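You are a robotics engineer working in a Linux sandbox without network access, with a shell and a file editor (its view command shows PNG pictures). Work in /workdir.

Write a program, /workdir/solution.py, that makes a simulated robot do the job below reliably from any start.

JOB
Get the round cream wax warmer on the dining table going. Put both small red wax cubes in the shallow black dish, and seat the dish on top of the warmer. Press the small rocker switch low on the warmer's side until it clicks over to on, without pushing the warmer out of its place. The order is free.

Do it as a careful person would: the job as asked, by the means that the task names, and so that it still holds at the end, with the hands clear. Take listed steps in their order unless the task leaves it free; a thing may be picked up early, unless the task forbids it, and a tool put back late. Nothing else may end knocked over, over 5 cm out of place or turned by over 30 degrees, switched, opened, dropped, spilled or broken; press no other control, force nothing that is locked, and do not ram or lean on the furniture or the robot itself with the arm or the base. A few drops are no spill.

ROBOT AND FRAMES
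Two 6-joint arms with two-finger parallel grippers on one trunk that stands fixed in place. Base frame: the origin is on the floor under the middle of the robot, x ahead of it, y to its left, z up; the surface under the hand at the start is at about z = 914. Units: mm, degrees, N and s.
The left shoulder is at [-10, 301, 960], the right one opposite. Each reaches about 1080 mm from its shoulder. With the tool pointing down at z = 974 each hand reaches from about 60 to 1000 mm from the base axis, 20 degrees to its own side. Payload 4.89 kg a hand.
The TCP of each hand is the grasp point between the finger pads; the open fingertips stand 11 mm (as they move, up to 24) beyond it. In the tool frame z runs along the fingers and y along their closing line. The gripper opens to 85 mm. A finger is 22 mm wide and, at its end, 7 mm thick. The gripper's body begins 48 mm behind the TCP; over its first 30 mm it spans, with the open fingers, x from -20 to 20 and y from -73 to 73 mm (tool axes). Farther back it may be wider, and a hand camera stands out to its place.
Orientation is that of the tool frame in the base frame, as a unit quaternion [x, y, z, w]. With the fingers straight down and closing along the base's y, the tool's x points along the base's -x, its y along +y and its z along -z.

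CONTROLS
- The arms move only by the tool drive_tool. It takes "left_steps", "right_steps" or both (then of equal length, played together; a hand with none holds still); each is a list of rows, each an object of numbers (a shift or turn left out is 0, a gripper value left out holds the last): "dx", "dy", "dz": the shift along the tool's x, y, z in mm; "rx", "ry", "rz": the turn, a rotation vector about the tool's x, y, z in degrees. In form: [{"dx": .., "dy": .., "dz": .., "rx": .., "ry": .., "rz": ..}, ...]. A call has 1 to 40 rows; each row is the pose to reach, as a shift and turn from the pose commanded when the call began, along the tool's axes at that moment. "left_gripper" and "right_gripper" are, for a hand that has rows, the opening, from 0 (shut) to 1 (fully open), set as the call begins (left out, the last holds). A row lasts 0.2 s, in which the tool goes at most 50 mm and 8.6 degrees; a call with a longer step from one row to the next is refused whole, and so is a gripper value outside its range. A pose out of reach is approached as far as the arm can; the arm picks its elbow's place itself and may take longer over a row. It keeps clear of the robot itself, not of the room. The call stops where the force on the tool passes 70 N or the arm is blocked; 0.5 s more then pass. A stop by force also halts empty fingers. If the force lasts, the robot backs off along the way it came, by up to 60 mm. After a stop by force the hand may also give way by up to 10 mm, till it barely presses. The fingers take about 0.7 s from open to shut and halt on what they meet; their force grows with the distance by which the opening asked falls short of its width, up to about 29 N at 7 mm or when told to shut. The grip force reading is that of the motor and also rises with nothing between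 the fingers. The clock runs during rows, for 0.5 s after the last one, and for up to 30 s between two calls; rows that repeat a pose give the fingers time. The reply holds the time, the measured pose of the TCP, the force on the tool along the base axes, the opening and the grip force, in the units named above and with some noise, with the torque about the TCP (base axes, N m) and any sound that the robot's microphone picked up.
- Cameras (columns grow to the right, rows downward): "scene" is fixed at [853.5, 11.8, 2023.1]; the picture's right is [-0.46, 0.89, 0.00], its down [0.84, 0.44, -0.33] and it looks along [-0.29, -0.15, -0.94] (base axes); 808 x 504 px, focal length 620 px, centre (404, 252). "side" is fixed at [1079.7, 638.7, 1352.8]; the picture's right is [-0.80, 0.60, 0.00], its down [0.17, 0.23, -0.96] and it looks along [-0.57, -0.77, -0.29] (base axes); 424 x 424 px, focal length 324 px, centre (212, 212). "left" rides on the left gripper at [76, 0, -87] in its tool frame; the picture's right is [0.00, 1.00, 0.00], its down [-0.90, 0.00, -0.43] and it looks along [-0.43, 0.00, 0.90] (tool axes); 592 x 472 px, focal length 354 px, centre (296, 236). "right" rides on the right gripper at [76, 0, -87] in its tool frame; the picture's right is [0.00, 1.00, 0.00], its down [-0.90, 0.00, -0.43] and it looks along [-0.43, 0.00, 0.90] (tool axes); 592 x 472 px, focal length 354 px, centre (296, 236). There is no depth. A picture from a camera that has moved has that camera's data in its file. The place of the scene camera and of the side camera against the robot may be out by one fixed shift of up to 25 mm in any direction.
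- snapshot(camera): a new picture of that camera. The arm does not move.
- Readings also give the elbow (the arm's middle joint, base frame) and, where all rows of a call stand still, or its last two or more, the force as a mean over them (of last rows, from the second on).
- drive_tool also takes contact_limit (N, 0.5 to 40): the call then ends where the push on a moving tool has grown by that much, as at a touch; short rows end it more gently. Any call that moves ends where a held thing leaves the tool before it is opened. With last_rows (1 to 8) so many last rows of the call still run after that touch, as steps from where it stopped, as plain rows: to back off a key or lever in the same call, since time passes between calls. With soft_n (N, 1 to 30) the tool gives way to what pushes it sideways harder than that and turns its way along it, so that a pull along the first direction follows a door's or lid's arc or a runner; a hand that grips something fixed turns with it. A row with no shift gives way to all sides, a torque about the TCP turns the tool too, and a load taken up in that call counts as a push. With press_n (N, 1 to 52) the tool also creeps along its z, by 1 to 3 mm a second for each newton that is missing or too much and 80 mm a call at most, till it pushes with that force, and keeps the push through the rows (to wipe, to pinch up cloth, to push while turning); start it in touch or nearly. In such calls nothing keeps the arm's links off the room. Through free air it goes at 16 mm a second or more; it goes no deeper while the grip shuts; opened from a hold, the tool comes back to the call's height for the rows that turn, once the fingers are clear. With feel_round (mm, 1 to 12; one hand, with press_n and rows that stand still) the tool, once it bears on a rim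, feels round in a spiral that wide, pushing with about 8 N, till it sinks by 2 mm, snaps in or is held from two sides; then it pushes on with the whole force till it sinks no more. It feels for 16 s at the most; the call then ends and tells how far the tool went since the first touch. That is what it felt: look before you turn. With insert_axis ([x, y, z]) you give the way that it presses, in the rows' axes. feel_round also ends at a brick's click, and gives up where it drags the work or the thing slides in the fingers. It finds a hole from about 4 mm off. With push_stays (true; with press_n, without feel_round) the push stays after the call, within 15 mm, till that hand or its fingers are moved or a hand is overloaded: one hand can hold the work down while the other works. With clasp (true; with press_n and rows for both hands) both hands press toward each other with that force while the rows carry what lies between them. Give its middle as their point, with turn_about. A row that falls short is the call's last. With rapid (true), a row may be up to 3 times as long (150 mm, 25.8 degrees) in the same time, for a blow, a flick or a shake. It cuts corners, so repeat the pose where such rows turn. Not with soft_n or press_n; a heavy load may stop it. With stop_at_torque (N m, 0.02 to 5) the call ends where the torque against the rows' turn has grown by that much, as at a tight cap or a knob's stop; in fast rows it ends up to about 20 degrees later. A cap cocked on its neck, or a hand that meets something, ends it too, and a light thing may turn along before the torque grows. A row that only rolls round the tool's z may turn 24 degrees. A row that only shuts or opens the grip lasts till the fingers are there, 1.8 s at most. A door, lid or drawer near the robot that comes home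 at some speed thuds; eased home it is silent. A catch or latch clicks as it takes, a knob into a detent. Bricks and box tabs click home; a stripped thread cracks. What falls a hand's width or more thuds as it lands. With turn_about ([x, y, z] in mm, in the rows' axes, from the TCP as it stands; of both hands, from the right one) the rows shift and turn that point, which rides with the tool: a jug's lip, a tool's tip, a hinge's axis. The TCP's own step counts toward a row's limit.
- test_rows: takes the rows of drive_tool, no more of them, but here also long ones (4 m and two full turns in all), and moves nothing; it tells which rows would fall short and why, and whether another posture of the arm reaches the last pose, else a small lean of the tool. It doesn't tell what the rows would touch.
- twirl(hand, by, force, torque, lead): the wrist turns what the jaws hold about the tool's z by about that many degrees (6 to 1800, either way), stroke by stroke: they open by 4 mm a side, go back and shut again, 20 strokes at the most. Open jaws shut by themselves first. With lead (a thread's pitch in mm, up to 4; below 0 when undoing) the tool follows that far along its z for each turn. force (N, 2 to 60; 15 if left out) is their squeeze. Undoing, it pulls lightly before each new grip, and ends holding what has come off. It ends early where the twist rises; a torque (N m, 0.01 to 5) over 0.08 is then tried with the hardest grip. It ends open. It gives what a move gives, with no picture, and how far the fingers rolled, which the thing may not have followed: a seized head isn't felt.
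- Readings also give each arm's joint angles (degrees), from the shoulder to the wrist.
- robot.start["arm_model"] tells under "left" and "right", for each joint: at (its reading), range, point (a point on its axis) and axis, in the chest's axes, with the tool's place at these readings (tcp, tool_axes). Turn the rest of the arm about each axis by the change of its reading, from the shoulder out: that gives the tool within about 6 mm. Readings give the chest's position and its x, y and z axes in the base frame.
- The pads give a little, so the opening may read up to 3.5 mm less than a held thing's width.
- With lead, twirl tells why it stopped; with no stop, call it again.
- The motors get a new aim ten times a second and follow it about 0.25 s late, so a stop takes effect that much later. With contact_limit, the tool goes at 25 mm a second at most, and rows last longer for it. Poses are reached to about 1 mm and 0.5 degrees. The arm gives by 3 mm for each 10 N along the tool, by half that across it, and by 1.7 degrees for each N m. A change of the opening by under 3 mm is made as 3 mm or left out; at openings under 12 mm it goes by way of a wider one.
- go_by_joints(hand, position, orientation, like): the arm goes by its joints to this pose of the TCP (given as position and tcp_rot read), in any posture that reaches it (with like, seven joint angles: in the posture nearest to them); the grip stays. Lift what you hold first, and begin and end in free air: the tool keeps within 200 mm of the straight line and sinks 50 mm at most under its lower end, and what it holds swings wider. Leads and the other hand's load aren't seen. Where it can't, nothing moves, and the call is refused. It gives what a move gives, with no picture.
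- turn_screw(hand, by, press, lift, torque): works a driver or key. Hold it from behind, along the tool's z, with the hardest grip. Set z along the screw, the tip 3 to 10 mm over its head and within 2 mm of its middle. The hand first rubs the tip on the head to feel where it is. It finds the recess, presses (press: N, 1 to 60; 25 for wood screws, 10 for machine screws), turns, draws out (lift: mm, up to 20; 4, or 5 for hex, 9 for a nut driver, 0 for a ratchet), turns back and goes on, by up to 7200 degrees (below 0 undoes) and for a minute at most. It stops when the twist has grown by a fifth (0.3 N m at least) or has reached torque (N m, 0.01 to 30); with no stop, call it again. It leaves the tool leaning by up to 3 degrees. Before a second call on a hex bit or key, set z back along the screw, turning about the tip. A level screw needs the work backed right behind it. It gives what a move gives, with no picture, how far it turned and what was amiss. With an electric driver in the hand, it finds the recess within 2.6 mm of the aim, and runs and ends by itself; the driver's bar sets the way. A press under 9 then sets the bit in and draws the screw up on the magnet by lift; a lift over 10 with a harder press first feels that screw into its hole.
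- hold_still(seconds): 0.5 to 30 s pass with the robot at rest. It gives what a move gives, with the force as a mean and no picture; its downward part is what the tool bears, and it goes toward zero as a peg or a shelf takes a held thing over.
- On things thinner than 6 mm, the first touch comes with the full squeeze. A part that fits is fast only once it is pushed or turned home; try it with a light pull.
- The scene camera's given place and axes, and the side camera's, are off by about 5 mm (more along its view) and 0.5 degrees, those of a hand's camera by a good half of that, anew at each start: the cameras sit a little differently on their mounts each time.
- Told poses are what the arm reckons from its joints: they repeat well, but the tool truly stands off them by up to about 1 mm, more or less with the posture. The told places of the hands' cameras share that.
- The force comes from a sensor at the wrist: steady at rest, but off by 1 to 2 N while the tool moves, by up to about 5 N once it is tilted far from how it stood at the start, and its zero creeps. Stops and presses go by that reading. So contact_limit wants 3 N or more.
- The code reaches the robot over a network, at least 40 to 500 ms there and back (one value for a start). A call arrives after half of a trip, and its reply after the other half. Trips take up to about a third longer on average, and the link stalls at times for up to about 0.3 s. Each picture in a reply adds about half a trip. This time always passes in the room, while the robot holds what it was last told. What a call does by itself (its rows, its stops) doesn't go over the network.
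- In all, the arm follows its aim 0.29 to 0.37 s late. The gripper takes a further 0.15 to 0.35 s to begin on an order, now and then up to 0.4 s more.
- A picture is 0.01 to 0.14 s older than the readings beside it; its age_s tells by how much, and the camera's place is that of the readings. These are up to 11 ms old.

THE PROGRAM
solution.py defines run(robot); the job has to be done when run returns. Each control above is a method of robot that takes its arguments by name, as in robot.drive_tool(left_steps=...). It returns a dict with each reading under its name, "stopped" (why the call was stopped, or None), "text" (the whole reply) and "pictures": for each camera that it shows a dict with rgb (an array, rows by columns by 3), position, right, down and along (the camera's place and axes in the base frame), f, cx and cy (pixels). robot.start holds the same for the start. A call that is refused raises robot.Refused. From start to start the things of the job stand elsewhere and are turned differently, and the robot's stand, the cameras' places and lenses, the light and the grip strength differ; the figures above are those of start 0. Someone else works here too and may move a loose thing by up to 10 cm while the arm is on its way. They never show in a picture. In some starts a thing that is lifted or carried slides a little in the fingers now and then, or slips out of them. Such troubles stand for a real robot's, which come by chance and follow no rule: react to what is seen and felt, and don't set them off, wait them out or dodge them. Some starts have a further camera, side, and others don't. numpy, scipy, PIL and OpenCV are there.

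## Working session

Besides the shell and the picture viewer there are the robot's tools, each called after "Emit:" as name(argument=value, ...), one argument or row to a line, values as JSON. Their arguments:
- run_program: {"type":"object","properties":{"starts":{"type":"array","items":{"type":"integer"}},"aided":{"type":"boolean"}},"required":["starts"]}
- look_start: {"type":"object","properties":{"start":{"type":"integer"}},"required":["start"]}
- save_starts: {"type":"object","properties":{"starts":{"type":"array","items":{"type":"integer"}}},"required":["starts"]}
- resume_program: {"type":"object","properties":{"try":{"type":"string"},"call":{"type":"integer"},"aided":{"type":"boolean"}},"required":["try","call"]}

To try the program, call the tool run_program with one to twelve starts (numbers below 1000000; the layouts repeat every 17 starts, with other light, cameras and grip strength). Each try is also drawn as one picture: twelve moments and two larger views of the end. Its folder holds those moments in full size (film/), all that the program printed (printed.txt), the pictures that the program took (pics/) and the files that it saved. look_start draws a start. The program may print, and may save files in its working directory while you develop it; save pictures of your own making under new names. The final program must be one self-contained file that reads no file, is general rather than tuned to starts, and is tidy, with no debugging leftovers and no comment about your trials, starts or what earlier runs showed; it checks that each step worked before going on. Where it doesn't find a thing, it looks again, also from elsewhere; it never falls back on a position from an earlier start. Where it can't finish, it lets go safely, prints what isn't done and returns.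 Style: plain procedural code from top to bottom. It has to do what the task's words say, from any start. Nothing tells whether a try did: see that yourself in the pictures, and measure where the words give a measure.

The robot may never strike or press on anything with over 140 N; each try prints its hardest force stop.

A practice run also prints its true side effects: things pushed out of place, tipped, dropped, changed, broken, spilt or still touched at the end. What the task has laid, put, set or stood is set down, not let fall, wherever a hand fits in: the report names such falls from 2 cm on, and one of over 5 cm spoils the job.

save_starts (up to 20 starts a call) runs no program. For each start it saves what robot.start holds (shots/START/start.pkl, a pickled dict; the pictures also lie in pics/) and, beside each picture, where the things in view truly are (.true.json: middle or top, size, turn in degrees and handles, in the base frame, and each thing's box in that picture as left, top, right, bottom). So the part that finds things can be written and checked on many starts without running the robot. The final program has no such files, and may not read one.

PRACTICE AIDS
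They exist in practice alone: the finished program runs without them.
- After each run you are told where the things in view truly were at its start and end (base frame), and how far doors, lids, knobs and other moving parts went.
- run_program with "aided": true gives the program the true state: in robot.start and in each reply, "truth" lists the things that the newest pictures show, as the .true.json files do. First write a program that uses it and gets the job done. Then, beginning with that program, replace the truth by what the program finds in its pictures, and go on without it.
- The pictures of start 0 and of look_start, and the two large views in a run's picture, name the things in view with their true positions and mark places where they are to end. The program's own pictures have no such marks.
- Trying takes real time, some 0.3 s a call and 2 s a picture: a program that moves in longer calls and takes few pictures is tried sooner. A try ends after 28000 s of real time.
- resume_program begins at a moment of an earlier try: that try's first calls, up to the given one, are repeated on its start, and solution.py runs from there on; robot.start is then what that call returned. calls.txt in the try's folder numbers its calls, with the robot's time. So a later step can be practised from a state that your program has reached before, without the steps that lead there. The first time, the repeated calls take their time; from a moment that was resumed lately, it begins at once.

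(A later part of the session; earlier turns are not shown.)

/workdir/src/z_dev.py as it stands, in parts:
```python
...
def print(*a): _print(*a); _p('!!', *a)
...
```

View /workdir/runs/019_start103/film.png

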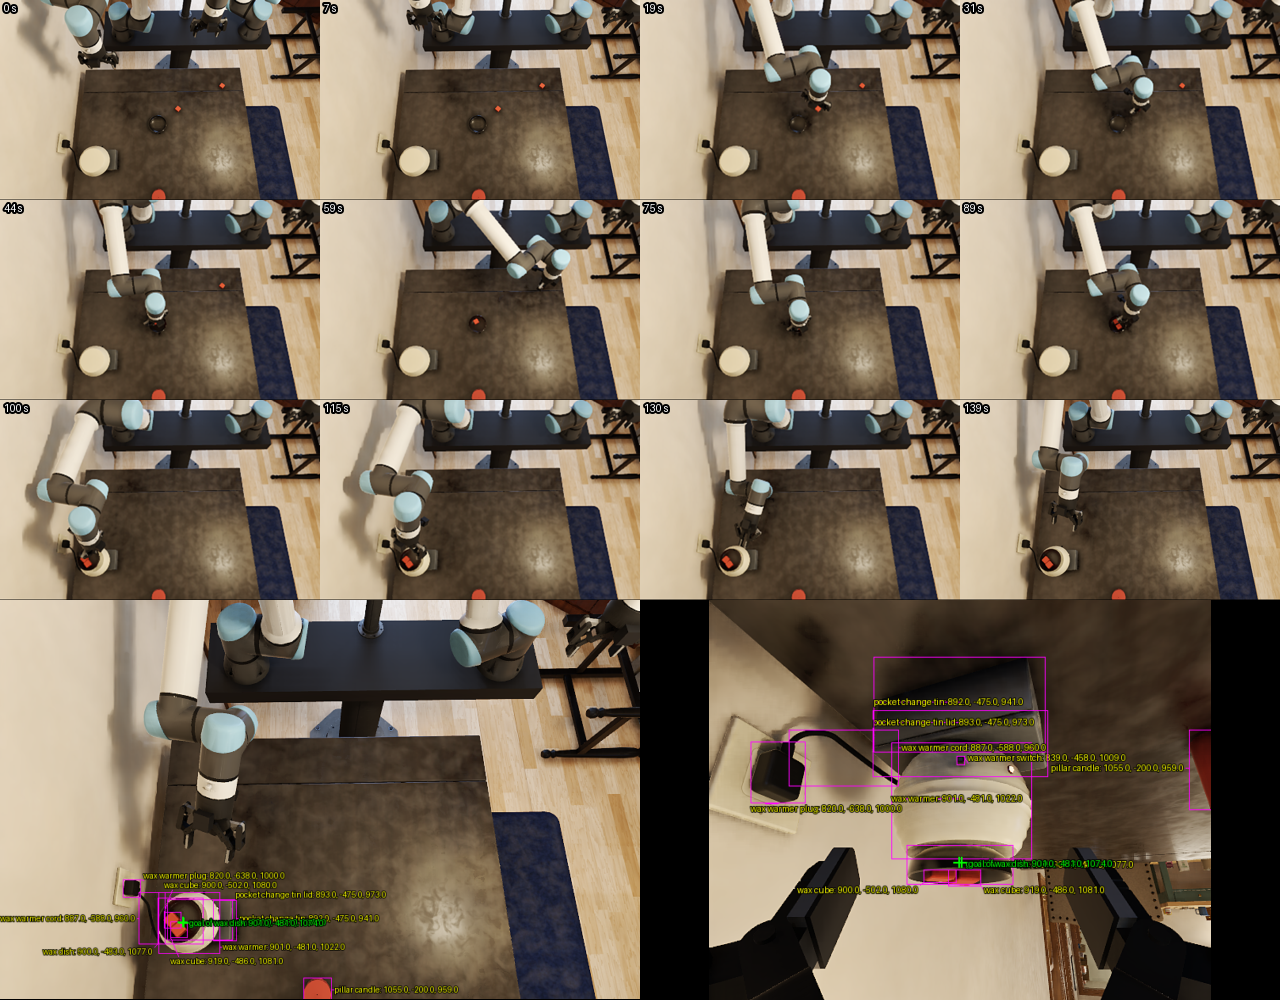

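View /workdir/runs/019_start107/film.png

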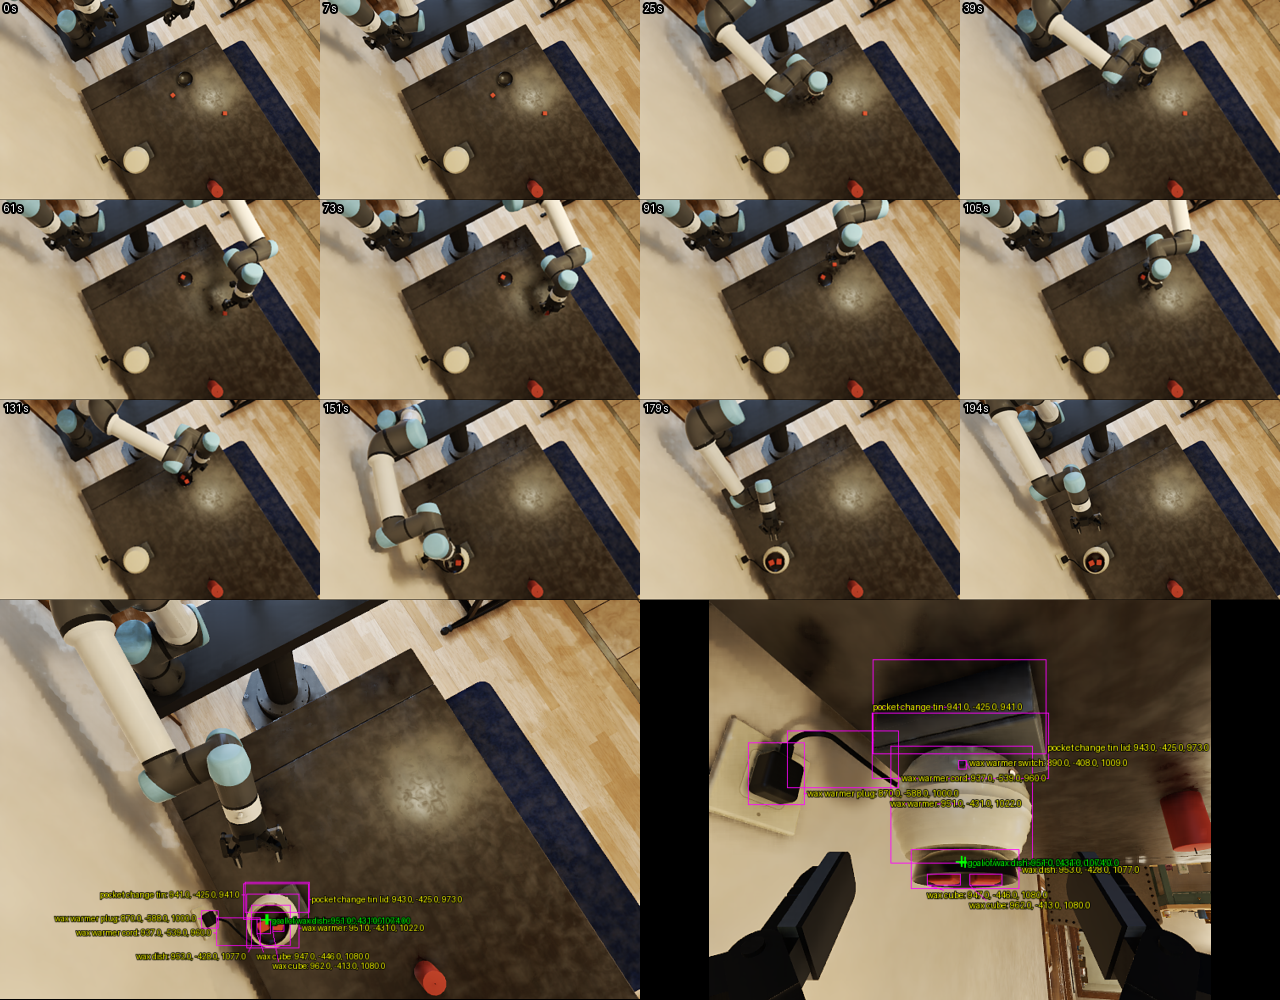

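```bash
cd /workdir && ls runs/019_start103/pics | grep png | tr '\n' ' '; cat mont.py | head -30; cut -c1-200 runs/019_start103/calls.txt | sed -n 1,80p
```

```text
000_left.png 000_right.png 000_scene.png 000_side.png 004_scene.png 007_right.png 009_right.png 012_right.png 015_right.png 018_right.png 023_right.png 031_right.png 034_right.png 036_right.png 040_right.png 045_right.png 052_right.png 055_right.png 058_right.png 070_right.png 075_right.png 077_right.png 080_right.png 082_right.png 091_right.png import sys,cv2,numpy as np
out,cols,scale=sys.argv[1],int(sys.argv[2]),float(sys.argv[3])
ims=[]
for f in sys.argv[4:]:
    im=cv2.imread(f); im=cv2.resize(im,None,fx=scale,fy=scale,interpolation=cv2.INTER_AREA)
    cv2.putText(im,'/'.join(f.split('/')[-3:]).replace('pics/','')[:-4],(4,14),0,.45,(0,255,0),1); ims.append(im)
h=max(i.shape[0] for i in ims);w=max(i.shape[1] for i in ims)
ims=[cv2.copyMakeBorder(i,0,h-i.shape[0],0,w-i.shape[1],0) for i in ims]
while len(ims)%cols: ims.append(np.zeros_like(ims[0]))
cv2.imwrite(out,np.vstack([np.hstack(ims[j:j+cols]) for j in range(0,len(ims),cols)]),[1,92])
1 4.4 s drive_tool
2 6.7 s drive_tool
3 6.8 s snapshot
4 12.2 s drive_tool
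5 12.3 s snapshot
6 16.1 s drive_tool
7 16.2 s snapshot
8 18.8 s drive_tool
9 18.9 s snapshot
10 24.5 s drive_tool
11 24.6 s snapshot
12 26.2 s drive_tool
13 28.5 s drive_tool
14 28.6 s snapshot
15 30.5 s drive_tool
16 32.1 s drive_tool
17 35.1 s drive_tool
18 35.2 s snapshot
19 37.3 s drive_tool
20 42.0 s drive_tool
21 43.5 s drive_tool
22 45.0 s drive_tool
23 46.8 s drive_tool
24 46.9 s snapshot
25 51.5 s drive_tool
26 51.6 s snapshot
27 54.8 s drive_tool
28 54.9 s snapshot
29 56.4 s drive_tool
30 58.7 s drive_tool
31 58.8 s snapshot
32 60.7 s drive_tool
33 62.3 s drive_tool
34 68.1 s drive_tool
35 68.2 s snapshot
36 70.3 s drive_tool
37 74.7 s drive_tool
38 76.0 s drive_tool
39 77.6 s drive_tool
40 79.3 s drive_tool
41 79.5 s snapshot
42 82.3 s drive_tool
43 82.4 s snapshot
44 84.2 s drive_tool
45 86.8 s drive_tool
46 86.9 s snapshot
47 88.7 s drive_tool
48 90.2 s drive_tool
49 93.8 s drive_tool
50 96.5 s drive_tool
51 99.7 s drive_tool
52 101.0 s drive_tool
53 105.6 s drive_tool
54 105.7 s snapshot
55 107.3 s drive_tool
56 108.9 s drive_tool
57 115.0 s drive_tool
58 115.1 s snapshot
59 117.9 s drive_tool
60 118.0 s snapshot
61 121.3 s drive_tool
62 121.4 s snapshot
63 123.5 s drive_tool
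64 123.7 s snapshot
65 125.7 s drive_tool
66 130.2 s drive_tool
67 131.9 s drive_tool
68 134.3 s drive_tool
69 136.0 s drive_tool
70 138.3 s drive_tool
71 138.5 s snapshot
```

Emit:
run_program(
  starts=[114,115,116,117,118,2001,3002,4003,5004,6005,7006,8007],
)

```text
start 114: the program ran to its end; ended at 141 s after 71 calls; force stops 0; side effects: none; picture: runs/020_start114/film.png
truly, at the start (base frame, mm): wax cube middle [591.0, -30.0, 923.0], turned 63.0 degrees; wax dish middle [865.0, -273.0, 924.0], turned -153.0 degrees; wax cube middle [760.0, -177.0, 923.0], turned -77.0 degrees; wax warmer middle [950.0, -480.0, 1022.0], turned -170.0 degrees
truly, at the end (base frame, mm): wax cube middle [964.0, -469.0, 1080.0], turned 48.0 degrees; wax dish middle [951.0, -482.0, 1077.0], turned -120.0 degrees; wax cube middle [939.0, -493.0, 1080.0], turned -40.0 degrees; wax warmer middle [951.0, -481.0, 1022.0], turned -171.0 degrees; wax warmer switch middle [890.0, -458.0, 1009.0], turned to 40.0 degrees (shut 0.0, open 40.0); pocket change tin lid middle [943.0, -475.0, 973.0], turned to -0.0 degrees (shut 0.0, open 108.0); pocket change tin middle [941.0, -475.0, 941.0], turned 90.0 degrees; wax warmer plug middle [870.0, -638.0, 1000.0], turned -180.0 degrees; wax warmer cord middle [937.0, -589.0, 960.0]
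truly, parts that move: pocket change tin lid turns from 0 (shut) to 108 (open) degrees: -0 at the start, -0 to -0 on the way, -0 at the end; wax warmer switch turns from 0 (shut) to 40 (open) degrees: -0 at the start, -0 to 40 on the way, 40 at the end
Done: the dish sits on the warmer with both cubes in it, and the warmer is on.

start 115: the program ran to its end; ended at 163 s after 81 calls; force stops 0; side effects: none; picture: runs/020_start115/film.png
truly, at the start (base frame, mm): wax cube middle [640.0, 165.0, 923.0], turned -25.0 degrees; wax dish middle [765.0, -190.0, 924.0], turned -124.0 degrees; wax cube middle [763.0, 15.0, 923.0], turned 134.0 degrees; wax warmer middle [900.0, -430.0, 1022.0], turned -170.0 degrees; wax warmer switch middle [839.0, -408.0, 1005.0], turned to -0.0 degrees (shut 0.0, open 40.0)
truly, at the end (base frame, mm): wax cube middle [909.0, -417.0, 1080.0], turned 161.0 degrees; wax dish middle [902.0, -431.0, 1077.0], turned 96.0 degrees; wax cube middle [899.0, -448.0, 1080.0], turned -19.0 degrees; wax warmer middle [901.0, -431.0, 1022.0], turned -171.0 degrees; wax warmer switch middle [840.0, -408.0, 1009.0], turned to 40.0 degrees (shut 0.0, open 40.0); pocket change tin lid middle [893.0, -425.0, 973.0], turned to -0.0 degrees (shut 0.0, open 108.0); pocket change tin middle [892.0, -425.0, 941.0], turned 90.0 degrees; wax warmer plug middle [820.0, -588.0, 1000.0], turned -180.0 degrees; wax warmer cord middle [887.0, -538.0, 960.0]; pillar candle middle [1100.0, -326.0, 959.0], turned 90.0 degrees
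truly, parts that move: wax warmer switch turns from 0 (shut) to 40 (open) degrees: -0 at the start, -0 to 40 on the way, 40 at the end; pocket change tin lid turns from 0 (shut) to 108 (open) degrees: -0 at the start, -0 to -0 on the way, -0 at the end
Done: the dish sits on the warmer with both cubes in it, and the warmer is on.

start 116: the program ran to its end; ended at 201 s after 86 calls; force stops 0; side effects: none; picture: runs/020_start116/film.png
truly, at the start (base frame, mm): wax cube middle [695.0, 16.0, 923.0], turned -9.0 degrees; wax dish middle [931.0, 67.0, 924.0], turned 163.0 degrees; wax cube middle [897.0, -154.0, 923.0], turned 142.0 degrees; wax warmer middle [950.0, -430.0, 1022.0], turned -170.0 degrees; wax warmer switch middle [889.0, -408.0, 1005.0], turned to -0.0 degrees (shut 0.0, open 40.0)
truly, at the end (base frame, mm): wax cube middle [949.0, -445.0, 1080.0], turned -104.0 degrees; wax dish middle [952.0, -429.0, 1077.0], turned 70.0 degrees; wax cube middle [956.0, -415.0, 1080.0], turned 75.0 degrees; wax warmer middle [951.0, -431.0, 1022.0], turned -170.0 degrees; wax warmer switch middle [890.0, -408.0, 1009.0], turned to 40.0 degrees (shut 0.0, open 40.0); pocket change tin lid middle [944.0, -425.0, 973.0], turned to -0.0 degrees (shut 0.0, open 108.0); pocket change tin middle [942.0, -425.0, 941.0], turned 90.0 degrees; wax warmer plug middle [870.0, -588.0, 1000.0], turned -180.0 degrees; wax warmer cord middle [937.0, -538.0, 960.0]
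truly, parts that move: wax warmer switch turns from 0 (shut) to 40 (open) degrees: -0 at the start, -0 to 40 on the way, 40 at the end; pocket change tin lid turns from 0 (shut) to 108 (open) degrees: -0 at the start, -0 to -0 on the way, -0 at the end
Done: the dish sits on the warmer with both cubes in it, and the warmer is on.

start 117: the program ran to its end; ended at 149 s after 73 calls; force stops 0; side effects: none; picture: runs/020_start117/film.png
truly, at the start (base frame, mm): wax cube middle [694.0, 274.0, 923.0], turned -130.0 degrees; wax dish middle [667.0, -96.0, 924.0], turned 164.0 degrees; wax cube middle [763.0, 123.0, 923.0], turned 70.0 degrees; wax warmer middle [900.0, -430.0, 1022.0], turned -170.0 degrees; wax warmer switch middle [839.0, -408.0, 1005.0], turned to -0.0 degrees (shut 0.0, open 40.0)
truly, at the end (base frame, mm): wax cube middle [892.0, -447.0, 1080.0], turned 156.0 degrees; wax dish middle [900.0, -431.0, 1077.0], turned 80.0 degrees; wax cube middle [905.0, -417.0, 1080.0], turned -24.0 degrees; wax warmer middle [901.0, -430.0, 1022.0], turned -171.0 degrees; wax warmer switch middle [840.0, -407.0, 1009.0], turned to 39.9 degrees (shut 0.0, open 40.0); pocket change tin lid middle [893.0, -425.0, 973.0], turned to -0.0 degrees (shut 0.0, open 108.0); pocket change tin middle [891.0, -425.0, 941.0], turned 90.0 degrees; wax warmer plug middle [820.0, -588.0, 1000.0], turned 180.0 degrees; wax warmer cord middle [887.0, -538.0, 960.0]
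truly, parts that move: wax warmer switch turns from 0 (shut) to 40 (open) degrees: -0 at the start, -0 to 39.9 on the way, 39.9 at the end; pocket change tin lid turns from 0 (shut) to 108 (open) degrees: -0 at the start, -0 to -0 on the way, -0 at the end
Done: the dish sits on the warmer with both cubes in it, and the warmer is on.

start 118: the program ran to its end; ended at 135 s after 71 calls; force stops 0; side effects: none; picture: runs/020_start118/film.png
truly, at the start (base frame, mm): wax cube middle [467.0, -50.0, 923.0], turned -97.0 degrees; wax dish middle [774.0, -276.0, 924.0], turned 112.0 degrees; wax cube middle [641.0, -272.0, 923.0], turned -128.0 degrees; wax warmer middle [900.0, -430.0, 1022.0], turned -170.0 degrees
truly, at the end (base frame, mm): wax cube middle [906.0, -417.0, 1080.0], turned 159.0 degrees; wax dish middle [901.0, -430.0, 1077.0], turned 1.0 degrees; wax cube middle [895.0, -446.0, 1080.0], turned 159.0 degrees; wax warmer middle [901.0, -430.0, 1022.0], turned -170.0 degrees; wax warmer switch middle [840.0, -408.0, 1009.0], turned to 40.0 degrees (shut 0.0, open 40.0); pocket change tin lid middle [894.0, -425.0, 973.0], turned to -0.0 degrees (shut 0.0, open 108.0); pocket change tin middle [892.0, -425.0, 941.0], turned 90.0 degrees; wax warmer plug middle [820.0, -588.0, 1000.0], turned -180.0 degrees; wax warmer cord middle [887.0, -538.0, 960.0]; pillar candle middle [1100.0, -322.0, 959.0], turned 90.0 degrees
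truly, parts that move: pocket change tin lid turns from 0 (shut) to 108 (open) degrees: -0 at the start, -0 to -0 on the way, -0 at the end; wax warmer switch turns from 0 (shut) to 40 (open) degrees: -0 at the start, -0 to 40 on the way, 40 at the end
Done: the dish sits on the warmer with both cubes in it, and the warmer is on.

start 2001: the program ran to its end; ended at 148 s after 77 calls; force stops 0; side effects: none; picture: runs/020_start2001/film.png
truly, at the start (base frame, mm): wax cube middle [591.0, -30.0, 923.0], turned 63.0 degrees; wax dish middle [865.0, -273.0, 924.0], turned -153.0 degrees; wax cube middle [760.0, -177.0, 923.0], turned -77.0 degrees; wax warmer middle [950.0, -480.0, 1022.0], turned -170.0 degrees; wax warmer switch middle [889.0, -458.0, 1005.0], turned to -0.0 degrees (shut 0.0, open 40.0)
truly, at the end (base frame, mm): wax cube middle [955.0, -466.0, 1080.0], turned 143.0 degrees; wax dish middle [948.0, -480.0, 1077.0], turned -116.0 degrees; wax cube middle [937.0, -492.0, 1080.0], turned -37.0 degrees; wax warmer middle [950.0, -480.0, 1022.0], turned -171.0 degrees; wax warmer switch middle [889.0, -457.0, 1009.0], turned to 40.0 degrees (shut 0.0, open 40.0); pocket change tin lid middle [943.0, -475.0, 973.0], turned to -0.0 degrees (shut 0.0, open 108.0); pocket change tin middle [941.0, -475.0, 941.0], turned 90.0 degrees; wax warmer plug middle [870.0, -638.0, 1000.0], turned 180.0 degrees; wax warmer cord middle [937.0, -588.0, 960.0]
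truly, parts that move: wax warmer switch turns from 0 (shut) to 40 (open) degrees: -0 at the start, -0 to 40 on the way, 40 at the end; pocket change tin lid turns from 0 (shut) to 108 (open) degrees: -0 at the start, -0 to -0 on the way, -0 at the end
Done: the dish sits on the warmer with both cubes in it, and the warmer is on.

start 3002: the program ran to its end; ended at 248 s after 121 calls; force stops 0; side effects: none; picture: runs/020_start3002/film.png
truly, at the start (base frame, mm): wax cube middle [764.0, 119.0, 923.0], turned -12.0 degrees; wax dish middle [798.0, -263.0, 924.0], turned -144.0 degrees; wax cube middle [917.0, 37.0, 923.0], turned -107.0 degrees; wax warmer middle [950.0, -430.0, 1022.0], turned -170.0 degrees; wax warmer switch middle [889.0, -408.0, 1005.0], turned to -0.0 degrees (shut 0.0, open 40.0)
truly, at the end (base frame, mm): wax cube middle [950.0, -443.0, 1080.0], turned -109.0 degrees; wax dish middle [954.0, -430.0, 1077.0], turned 89.0 degrees; wax cube middle [962.0, -416.0, 1080.0], turned 162.0 degrees; wax warmer middle [951.0, -431.0, 1022.0], turned -171.0 degrees; wax warmer switch middle [890.0, -408.0, 1009.0], turned to 40.0 degrees (shut 0.0, open 40.0); pocket change tin lid middle [943.0, -425.0, 973.0], turned to -0.0 degrees (shut 0.0, open 108.0); pocket change tin middle [941.0, -425.0, 941.0], turned 90.0 degrees; wax warmer plug middle [870.0, -588.0, 1000.0], turned 180.0 degrees; wax warmer cord middle [937.0, -538.0, 960.0]; pillar candle middle [1150.0, -262.0, 959.0], turned 90.0 degrees
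truly, parts that move: wax warmer switch turns from 0 (shut) to 40 (open) degrees: -0 at the start, -0 to 40 on the way, 40 at the end; pocket change tin lid turns from 0 (shut) to 108 (open) degrees: -0 at the start, -0 to -0 on the way, -0 at the end
Setback: the cube slipped out of the fingers
Done: the dish sits on the warmer with both cubes in it, and the warmer is on.

start 4003: the program ran to its end; ended at 176 s after 74 calls; force stops 0; side effects: none; picture: runs/020_start4003/film.png
truly, at the start (base frame, mm): wax cube middle [754.0, 163.0, 923.0], turned 82.0 degrees; wax dish middle [460.0, 105.0, 924.0], turned 69.0 degrees; wax cube middle [657.0, 63.0, 923.0], turned 62.0 degrees; wax warmer middle [900.0, -480.0, 1022.0], turned -170.0 degrees; wax warmer switch middle [839.0, -458.0, 1005.0], turned to -0.0 degrees (shut 0.0, open 40.0)
truly, at the end (base frame, mm): wax cube middle [907.0, -468.0, 1080.0], turned -34.0 degrees; wax dish middle [900.0, -481.0, 1077.0], turned -83.0 degrees; wax cube middle [894.0, -498.0, 1080.0], turned -18.0 degrees; wax warmer middle [901.0, -480.0, 1022.0], turned -170.0 degrees; wax warmer switch middle [839.0, -458.0, 1009.0], turned to 40.0 degrees (shut 0.0, open 40.0); pocket change tin lid middle [894.0, -475.0, 973.0], turned to -0.0 degrees (shut 0.0, open 108.0); pocket change tin middle [892.0, -475.0, 941.0], turned 90.0 degrees; wax warmer plug middle [820.0, -638.0, 1000.0], turned -180.0 degrees; wax warmer cord middle [887.0, -587.0, 961.0]
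truly, parts that move: wax warmer switch turns from 0 (shut) to 40 (open) degrees: -0 at the start, -0 to 40 on the way, 40 at the end; pocket change tin lid turns from 0 (shut) to 108 (open) degrees: -0 at the start, -0 to -0 on the way, -0 at the end
Done: the dish sits on the warmer with both cubes in it, and the warmer is on.

start 5004: the program ran to its end; ended at 214 s after 93 calls; force stops 0; side effects: none; picture: runs/020_start5004/film.png
truly, at the start (base frame, mm): wax cube middle [640.0, -99.0, 923.0], turned 152.0 degrees; wax dish middle [703.0, -200.0, 924.0], turned 113.0 degrees; wax cube middle [752.0, 142.0, 923.0], turned 25.0 degrees; wax warmer middle [900.0, -480.0, 1022.0], turned -170.0 degrees; wax warmer switch middle [839.0, -458.0, 1005.0], turned to -0.0 degrees (shut 0.0, open 40.0)
truly, at the end (base frame, mm): wax cube middle [895.0, -493.0, 1080.0], turned 69.0 degrees; wax dish middle [900.0, -478.0, 1077.0], turned -13.0 degrees; wax cube middle [908.0, -463.0, 1080.0], turned -21.0 degrees; wax warmer middle [901.0, -480.0, 1022.0], turned -170.0 degrees; wax warmer switch middle [840.0, -457.0, 1009.0], turned to 40.0 degrees (shut 0.0, open 40.0); pocket change tin lid middle [894.0, -475.0, 973.0], turned to -0.0 degrees (shut 0.0, open 108.0); pocket change tin middle [892.0, -475.0, 941.0], turned 90.0 degrees; wax warmer plug middle [820.0, -638.0, 1000.0], turned -180.0 degrees; wax warmer cord middle [887.0, -588.0, 960.0]
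truly, parts that move: wax warmer switch turns from 0 (shut) to 40 (open) degrees: -0 at the start, -0 to 40 on the way, 40 at the end; pocket change tin lid turns from 0 (shut) to 108 (open) degrees: -0 at the start, -0 to -0 on the way, -0 at the end
Setback: no hand can get at the dish
Done: the dish sits on the warmer with both cubes in it, and the warmer is on.

start 6005: the program ran to its end; ended at 191 s after 87 calls; force stops 0; side effects: none; picture: runs/020_start6005/film.png
truly, at the start (base frame, mm): wax cube middle [812.0, 272.0, 923.0], turned -153.0 degrees; wax dish middle [785.0, 157.0, 924.0], turned -103.0 degrees; wax cube middle [626.0, -11.0, 923.0], turned -145.0 degrees; wax warmer middle [900.0, -430.0, 1022.0], turned -170.0 degrees; wax warmer switch middle [839.0, -408.0, 1005.0], turned to -0.0 degrees (shut 0.0, open 40.0)
truly, at the end (base frame, mm): wax cube middle [893.0, -449.0, 1080.0], turned 69.0 degrees; wax dish middle [899.0, -431.0, 1077.0], turned -176.0 degrees; wax cube middle [903.0, -420.0, 1080.0], turned 158.0 degrees; wax warmer middle [900.0, -430.0, 1022.0], turned -171.0 degrees; wax warmer switch middle [839.0, -407.0, 1009.0], turned to 40.0 degrees (shut 0.0, open 40.0); pocket change tin lid middle [893.0, -425.0, 973.0], turned to -0.0 degrees (shut 0.0, open 108.0); pocket change tin middle [891.0, -425.0, 941.0], turned 90.0 degrees; wax warmer plug middle [820.0, -588.0, 1000.0], turned 180.0 degrees; wax warmer cord middle [887.0, -538.0, 960.0]
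truly, parts that move: wax warmer switch turns from 0 (shut) to 40 (open) degrees: -0 at the start, -0 to 40 on the way, 40 at the end; pocket change tin lid turns from 0 (shut) to 108 (open) degrees: -0 at the start, -0 to -0 on the way, -0 at the end
Done: the dish sits on the warmer with both cubes in it, and the warmer is on.

start 7006: the program ran to its end; ended at 158 s after 73 calls; force stops 0; side effects: none; picture: runs/020_start7006/film.png
truly, at the start (base frame, mm): wax cube middle [821.0, 150.0, 923.0], turned -89.0 degrees; wax dish middle [677.0, -116.0, 924.0], turned 91.0 degrees; wax cube middle [762.0, -42.0, 923.0], turned -69.0 degrees; wax warmer middle [950.0, -480.0, 1022.0], turned -170.0 degrees; wax warmer switch middle [889.0, -458.0, 1005.0], turned to -0.0 degrees (shut 0.0, open 40.0)
truly, at the end (base frame, mm): wax cube middle [963.0, -465.0, 1080.0], turned -35.0 degrees; wax dish middle [951.0, -479.0, 1077.0], turned 131.0 degrees; wax cube middle [944.0, -494.0, 1080.0], turned -20.0 degrees; wax warmer middle [951.0, -481.0, 1022.0], turned -171.0 degrees; wax warmer switch middle [890.0, -457.0, 1009.0], turned to 40.0 degrees (shut 0.0, open 40.0); pocket change tin lid middle [943.0, -475.0, 973.0], turned to -0.0 degrees (shut 0.0, open 108.0); pocket change tin middle [942.0, -475.0, 941.0], turned 90.0 degrees; wax warmer plug middle [870.0, -638.0, 1000.0], turned -180.0 degrees; wax warmer cord middle [936.0, -589.0, 960.0]
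truly, parts that move: wax warmer switch turns from 0 (shut) to 40 (open) degrees: -0 at the start, -0 to 40 on the way, 40 at the end; pocket change tin lid turns from 0 (shut) to 108 (open) degrees: -0 at the start, -0 to -0 on the way, -0 at the end
Done: the dish sits on the warmer with both cubes in it, and the warmer is on.

start 8007: the program ran to its end; ended at 150 s after 71 calls; force stops 0; side effects: none; picture: runs/020_start8007/film.png
truly, at the start (base frame, mm): wax cube middle [640.0, 131.0, 923.0], turned 80.0 degrees; wax dish middle [431.0, 189.0, 924.0], turned 132.0 degrees; wax cube middle [664.0, 54.0, 923.0], turned 126.0 degrees; wax warmer middle [850.0, -430.0, 1022.0], turned -170.0 degrees; wax warmer switch middle [789.0, -408.0, 1005.0], turned to -0.0 degrees (shut 0.0, open 40.0)
truly, at the end (base frame, mm): wax cube middle [843.0, -444.0, 1080.0], turned 150.0 degrees; wax dish middle [850.0, -431.0, 1077.0], turned 132.0 degrees; wax cube middle [859.0, -417.0, 1080.0], turned 150.0 degrees; wax warmer middle [851.0, -431.0, 1022.0], turned -171.0 degrees; wax warmer switch middle [790.0, -408.0, 1009.0], turned to 40.0 degrees (shut 0.0, open 40.0); pocket change tin lid middle [843.0, -425.0, 973.0], turned to -0.0 degrees (shut 0.0, open 108.0); pocket change tin middle [841.0, -425.0, 941.0], turned 90.0 degrees; wax warmer plug middle [770.0, -588.0, 1000.0], turned -180.0 degrees; wax warmer cord middle [836.0, -539.0, 960.0]
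truly, parts that move: wax warmer switch turns from 0 (shut) to 40 (open) degrees: -0 at the start, -0 to 40 on the way, 40 at the end; pocket change tin lid turns from 0 (shut) to 108 (open) degrees: -0 at the start, -0 to -0 on the way, -0 at the end
Done: the dish sits on the warmer with both cubes in it, and the warmer is on.
```

```bash
cd /workdir && md5sum solution.py && P=runs/019_start103/pics && python mont.py /tmp/m103.jpg 4 0.6 $P/031_right.png $P/045_right.png $P/052_right.png $P/055_right.png $P/058_right.png $P/070_right.png $P/075_right.png $P/091_right.png && python mont.py /tmp/m5004.jpg 6 0.42 $(ls runs/020_start5004/pics/*.png | grep -v '/000_' | head -24) && python mont.py /tmp/m3002.jpg 6 0.42 $(ls runs/020_start3002/pics/*.png | grep -v '/000_' | head -30); ls runs/020_start5004/pics/*.png | wc -l; ls runs/020_start3002/pics/*.png | wc -l
```

```text
fb13bc08e20c84881bd330b5468106e9  solution.py
32
40
```

View /tmp/m103.jpg

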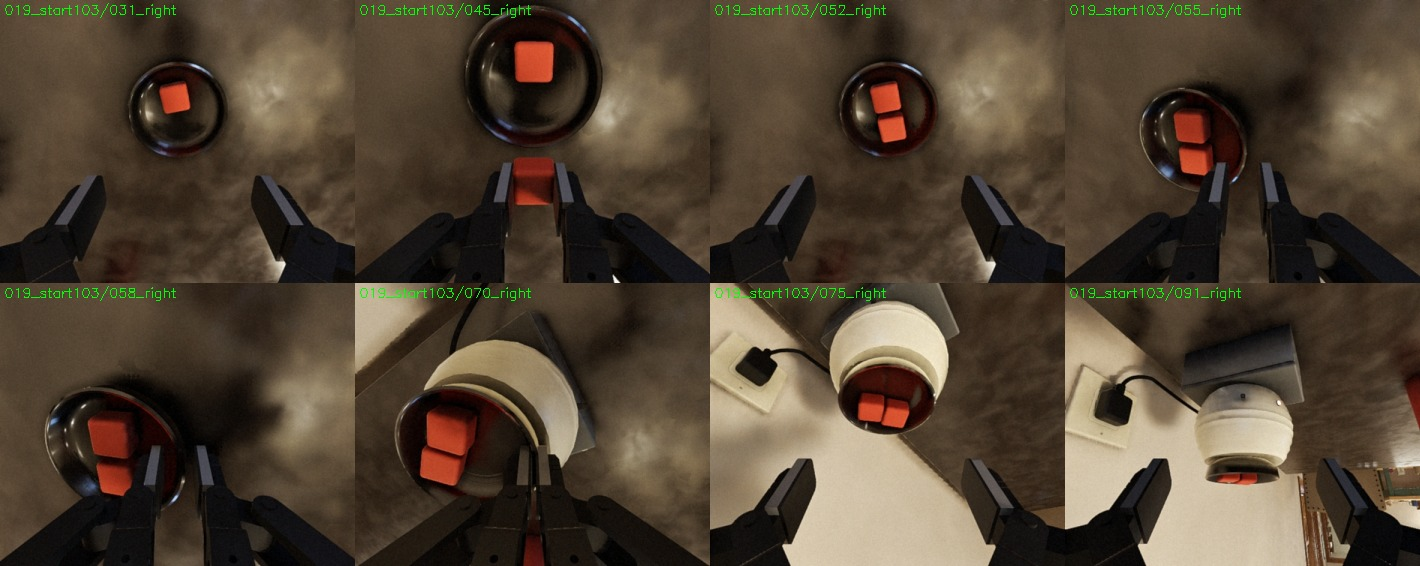

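View /tmp/m5004.jpg

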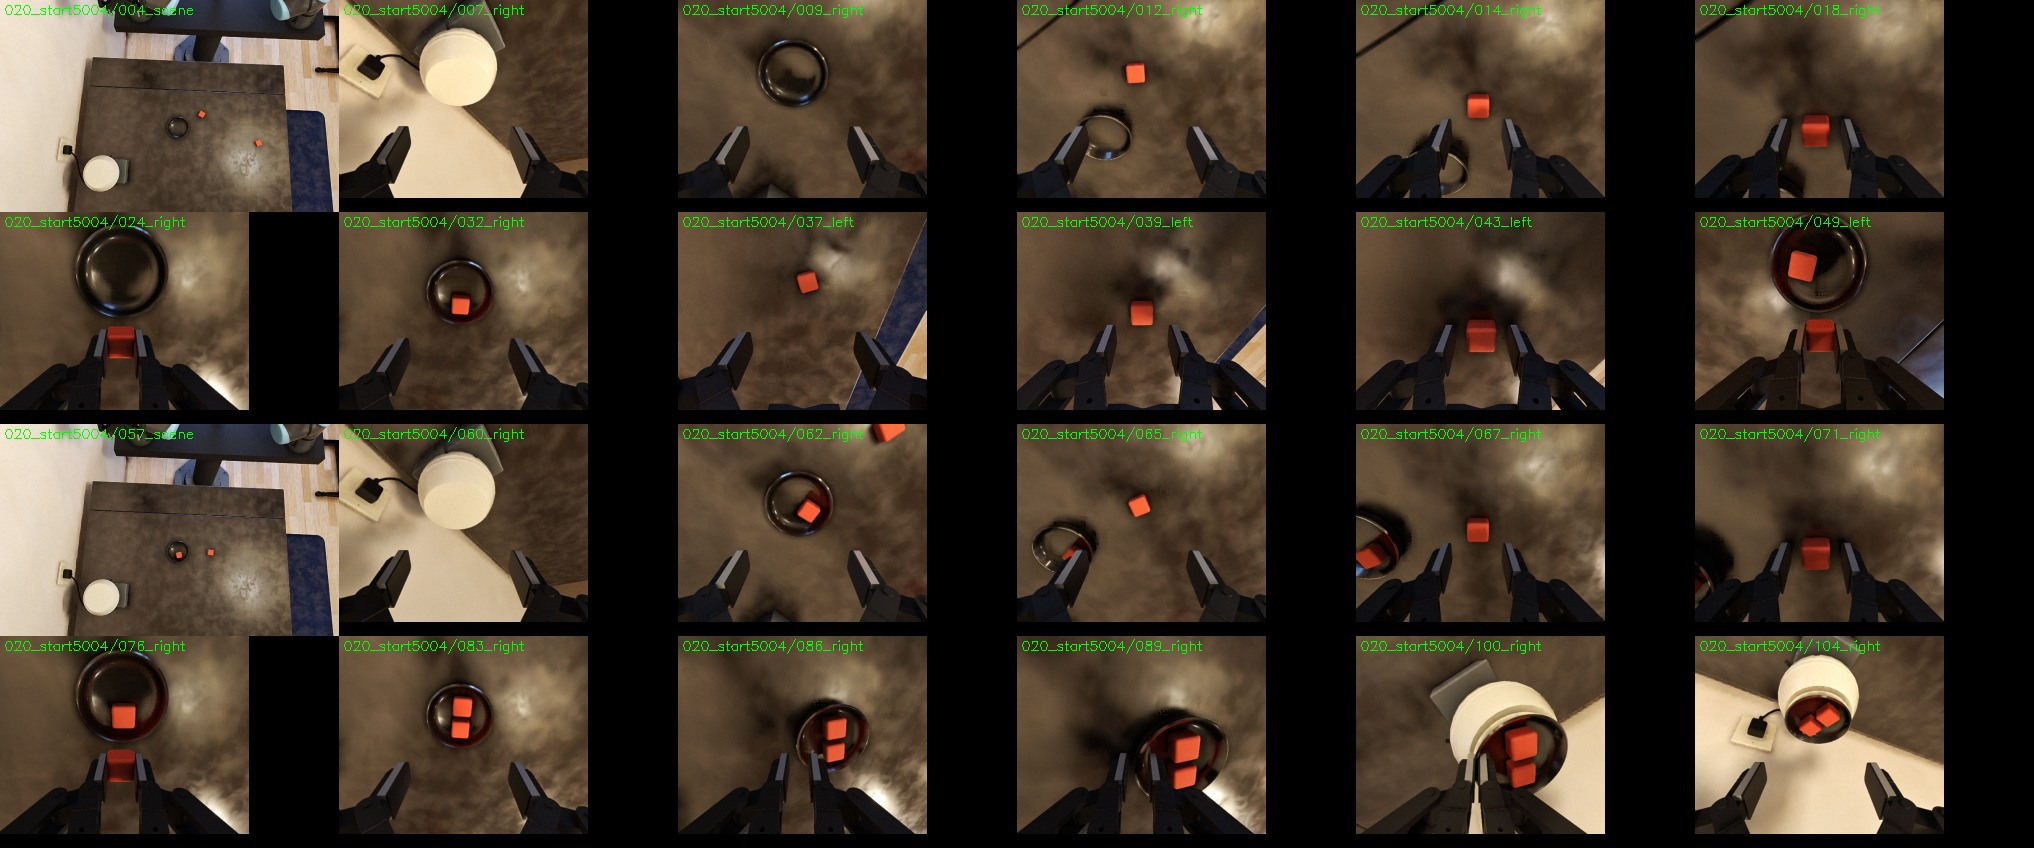

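View /tmp/m3002.jpg

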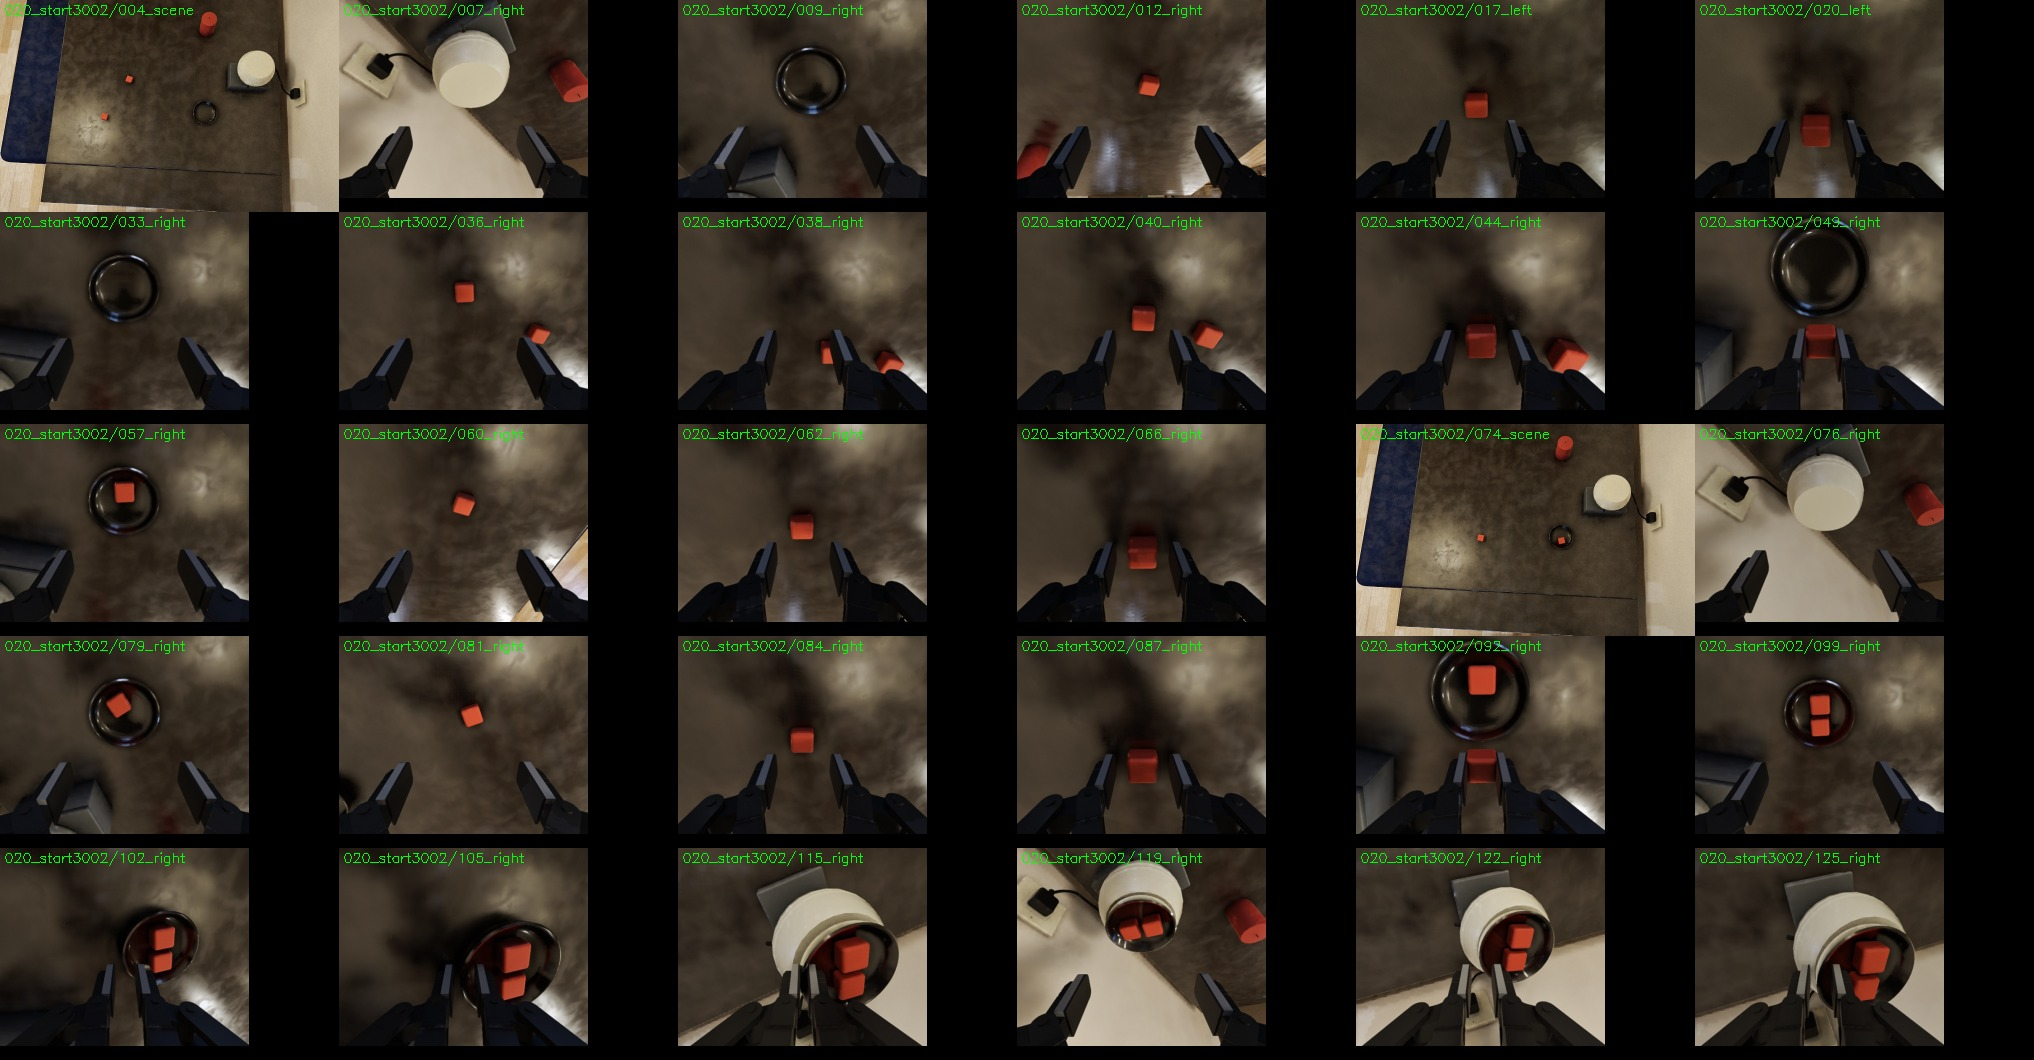

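```bash
cd /workdir && ls runs/019_start103 runs/019_start103/film && python - <<'EOF'
import cv2,glob,numpy as np
fs=sorted(glob.glob('runs/019_start103/film/*.png'))
print(fs, cv2.imread(fs[0]).shape)
EOF
python mont.py /tmp/a.jpg 3 1.0 runs/019_start103/pics/058_right.png runs/019_start103/pics/070_right.png $(ls runs/019_start102/pics/*_right.png | tail -7 | head -1); ls runs/019_start102/pics/*_right.png | tail -8
```

```text
runs/019_start103:
calls.txt
film
film.png
pics
printed.txt
solution.py

runs/019_start103/film:
00_0s.png
01_7s.png
02_19s.png
03_31s.png
04_44s.png
05_59s.png
06_75s.png
07_89s.png
08_100s.png
09_115s.png
10_130s.png
11_139s.png
['runs/019_start103/film/00_0s.png', 'runs/019_start103/film/01_7s.png', 'runs/019_start103/film/02_19s.png', 'runs/019_start103/film/03_31s.png', 'runs/019_start103/film/04_44s.png', 'runs/019_start103/film/05_59s.png', 'runs/019_start103/film/06_75s.png', 'runs/019_start103/film/07_89s.png', 'runs/019_start103/film/08_100s.png', 'runs/019_start103/film/09_115s.png', 'runs/019_start103/film/10_130s.png', 'runs/019_start103/film/11_139s.png'] (400, 640, 3)
runs/019_start102/pics/056_right.png
runs/019_start102/pics/060_right.png
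runs/019_start102/pics/075_right.png
runs/019_start102/pics/080_right.png
runs/019_start102/pics/082_right.png
runs/019_start102/pics/085_right.png
runs/019_start102/pics/087_right.png
runs/019_start102/pics/096_right.png
```

View /tmp/a.jpg

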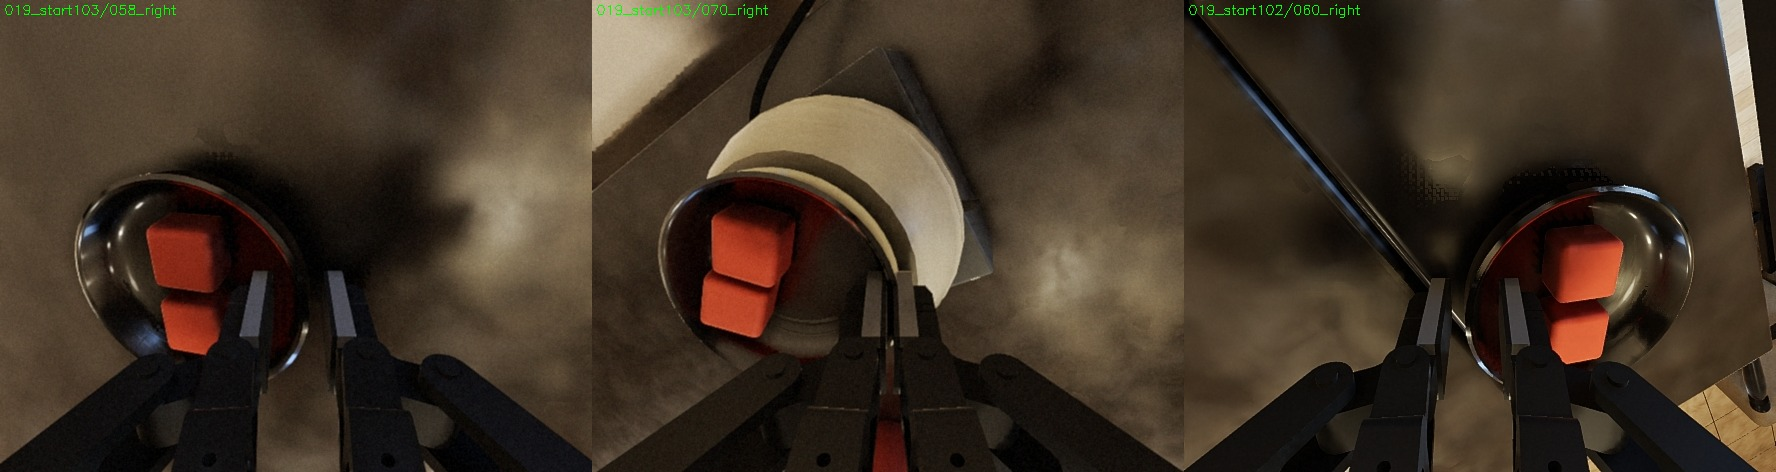

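```bash
cd /workdir && python - <<'EOF'
import cv2,numpy as np
a=cv2.imread('runs/019_start103/film/07_89s.png')[190:300,260:380]
b=cv2.imread('runs/019_start103/film/08_100s.png')[260:370,120:240]
c=cv2.imread('runs/019_start103/film/09_115s.png')[260:370,120:240]
cv2.imwrite('/tmp/a.jpg',np.hstack([cv2.resize(i,None,fx=5,fy=5,interpolation=cv2.INTER_CUBIC) for i in (a,b,c)]))
EOF
sed -n 44,56p runs/019_start103/calls.txt; cat src/z_dev.py
```

```text
44 84.2 s drive_tool
45 86.8 s drive_tool
46 86.9 s snapshot
47 88.7 s drive_tool
48 90.2 s drive_tool
49 93.8 s drive_tool
50 96.5 s drive_tool
51 99.7 s drive_tool
52 101.0 s drive_tool
53 105.6 s drive_tool
54 105.7 s snapshot
55 107.3 s drive_tool
56 108.9 s drive_tool


# ================= DEV LOGGING (not in the final file)
import time as _time, functools as _ft
_log = open('log.txt', 'w'); import builtins; _print = builtins.print
def _p(*a): _print(*a, file=_log, flush=True)
np.set_printoptions(precision=1, suppress=True, linewidth=220)
_S = dict(calls=0, pics=0, depth=0, last={})
class _Spy:
    def __init__(s, r): s._r = r; s.start = r.start; s.Refused = r.Refused; _truth(r.start)
    def drive_tool(s, **k):
        o = s._r.drive_tool(**k); _S['calls'] += 1
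        h = 'left' if 'left_steps' in k else 'right'
        _p('  '*_S['depth'] + f"#{_S['calls']} t={o['clock']:.1f} {h[0].upper()} n={len(k[h+'_steps'])} at", np.array(o[h+'_position']), 'F', np.array(o[h+'_ft_force']), 'op', o[h+'_opening'], 'c' if 'contact_limit' in k else '', (o['stopped'] or '')[:90], o.get('heard') or '')
        _truth(o); return o
    def snapshot(s, **k):
        o = s._r.snapshot(**k); _S['calls'] += 1; _S['pics'] += 1
        _p('  '*_S['depth'] + f"#{_S['calls']} PIC {_S['pics']} {k['camera']}"); _truth(o); _S['truth'] = o.get('truth'); return o
def _truth(o):
    t = o.get('truth')
    if t:
        items = [(f"{x['name'].replace('wax ','')} {x['centre']}" + (f" z{x['foot_top_z']} y{x['yaw']}" if 'foot_top_z' in x else f" now {x.get('now')}")).replace('.0','') for x in t if x['name'] in ('wax cube','wax dish','wax warmer','wax warmer switch')]
        new = [i for i in items if i not in _S['last']]; _S['last'].update(dict.fromkeys(items))
        if new: _p('  '*_S['depth'] + '   truth:', '; '.join(new))
def _fmt(v):
    if isinstance(v, SimpleNamespace): return '<' + ' '.join(f"{k}={_fmt(x)}" for k, x in vars(v).items() if k in ('place','yaw','score','pivot','azimuth','angle')) + '>'
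    if isinstance(v, (list, tuple)): return '[' + ', '.join(_fmt(x) for x in v) + ']'
    if isinstance(v, (float, np.floating)): return f"{v:.2f}"
    return str(v)
def _wrap(name, enter):
    f = globals()[name]
    @_ft.wraps(f)
    def g(*a, **k):
        if enter: _p('  '*_S['depth'] + '>' + name); _S['depth'] += 1
        t = _time.process_time()
        try: r = f(*a, **k)
        finally:
            if enter: _S['depth'] -= 1
        if r is not None or not enter: _p('  '*_S['depth'] + f" {name} -> {_fmt(r)} ({_time.process_time()-t:.2f}s)")
        return r
    globals()[name] = g
for _n in ('locate_warmer','locate_dish','locate_cube','take_cube','follow_dish','put_in_dish','take_dish','seat_dish','set_aside','let_go','locate_switch','switch_on','park','lower','release','grip'):
    if _n in globals(): _wrap(_n, True)
for _n in ('find_cubes','find_dish','find_warmer','find_switch','spot_dishes','red_blobs','fit_mount','cheapest'):
    if _n in globals(): _wrap(_n, False)
import pickle as _pk, traceback as _tb
_recs = []; _snap = snap
def snap(job, hand):
    v = _snap(job, hand)
    _recs.append(dict(n=_S['pics'], hand=hand, mount=job.mounts[hand], pose=hand_pose(job, hand), opening=job.now[hand + '_opening'],
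        load=job.load and vars(job.load), truth=_S['truth'], stack=[f.name for f in _tb.extract_stack()][-7:-1], warmer=job.warmer, dish=job.dish and job.dish.place))
    _pk.dump(_recs, open('recs.pkl', 'wb')); return v
def print(*a): _print(*a); _p('!!', *a)
_run = run
def run(robot):
    _run(_Spy(robot))
```

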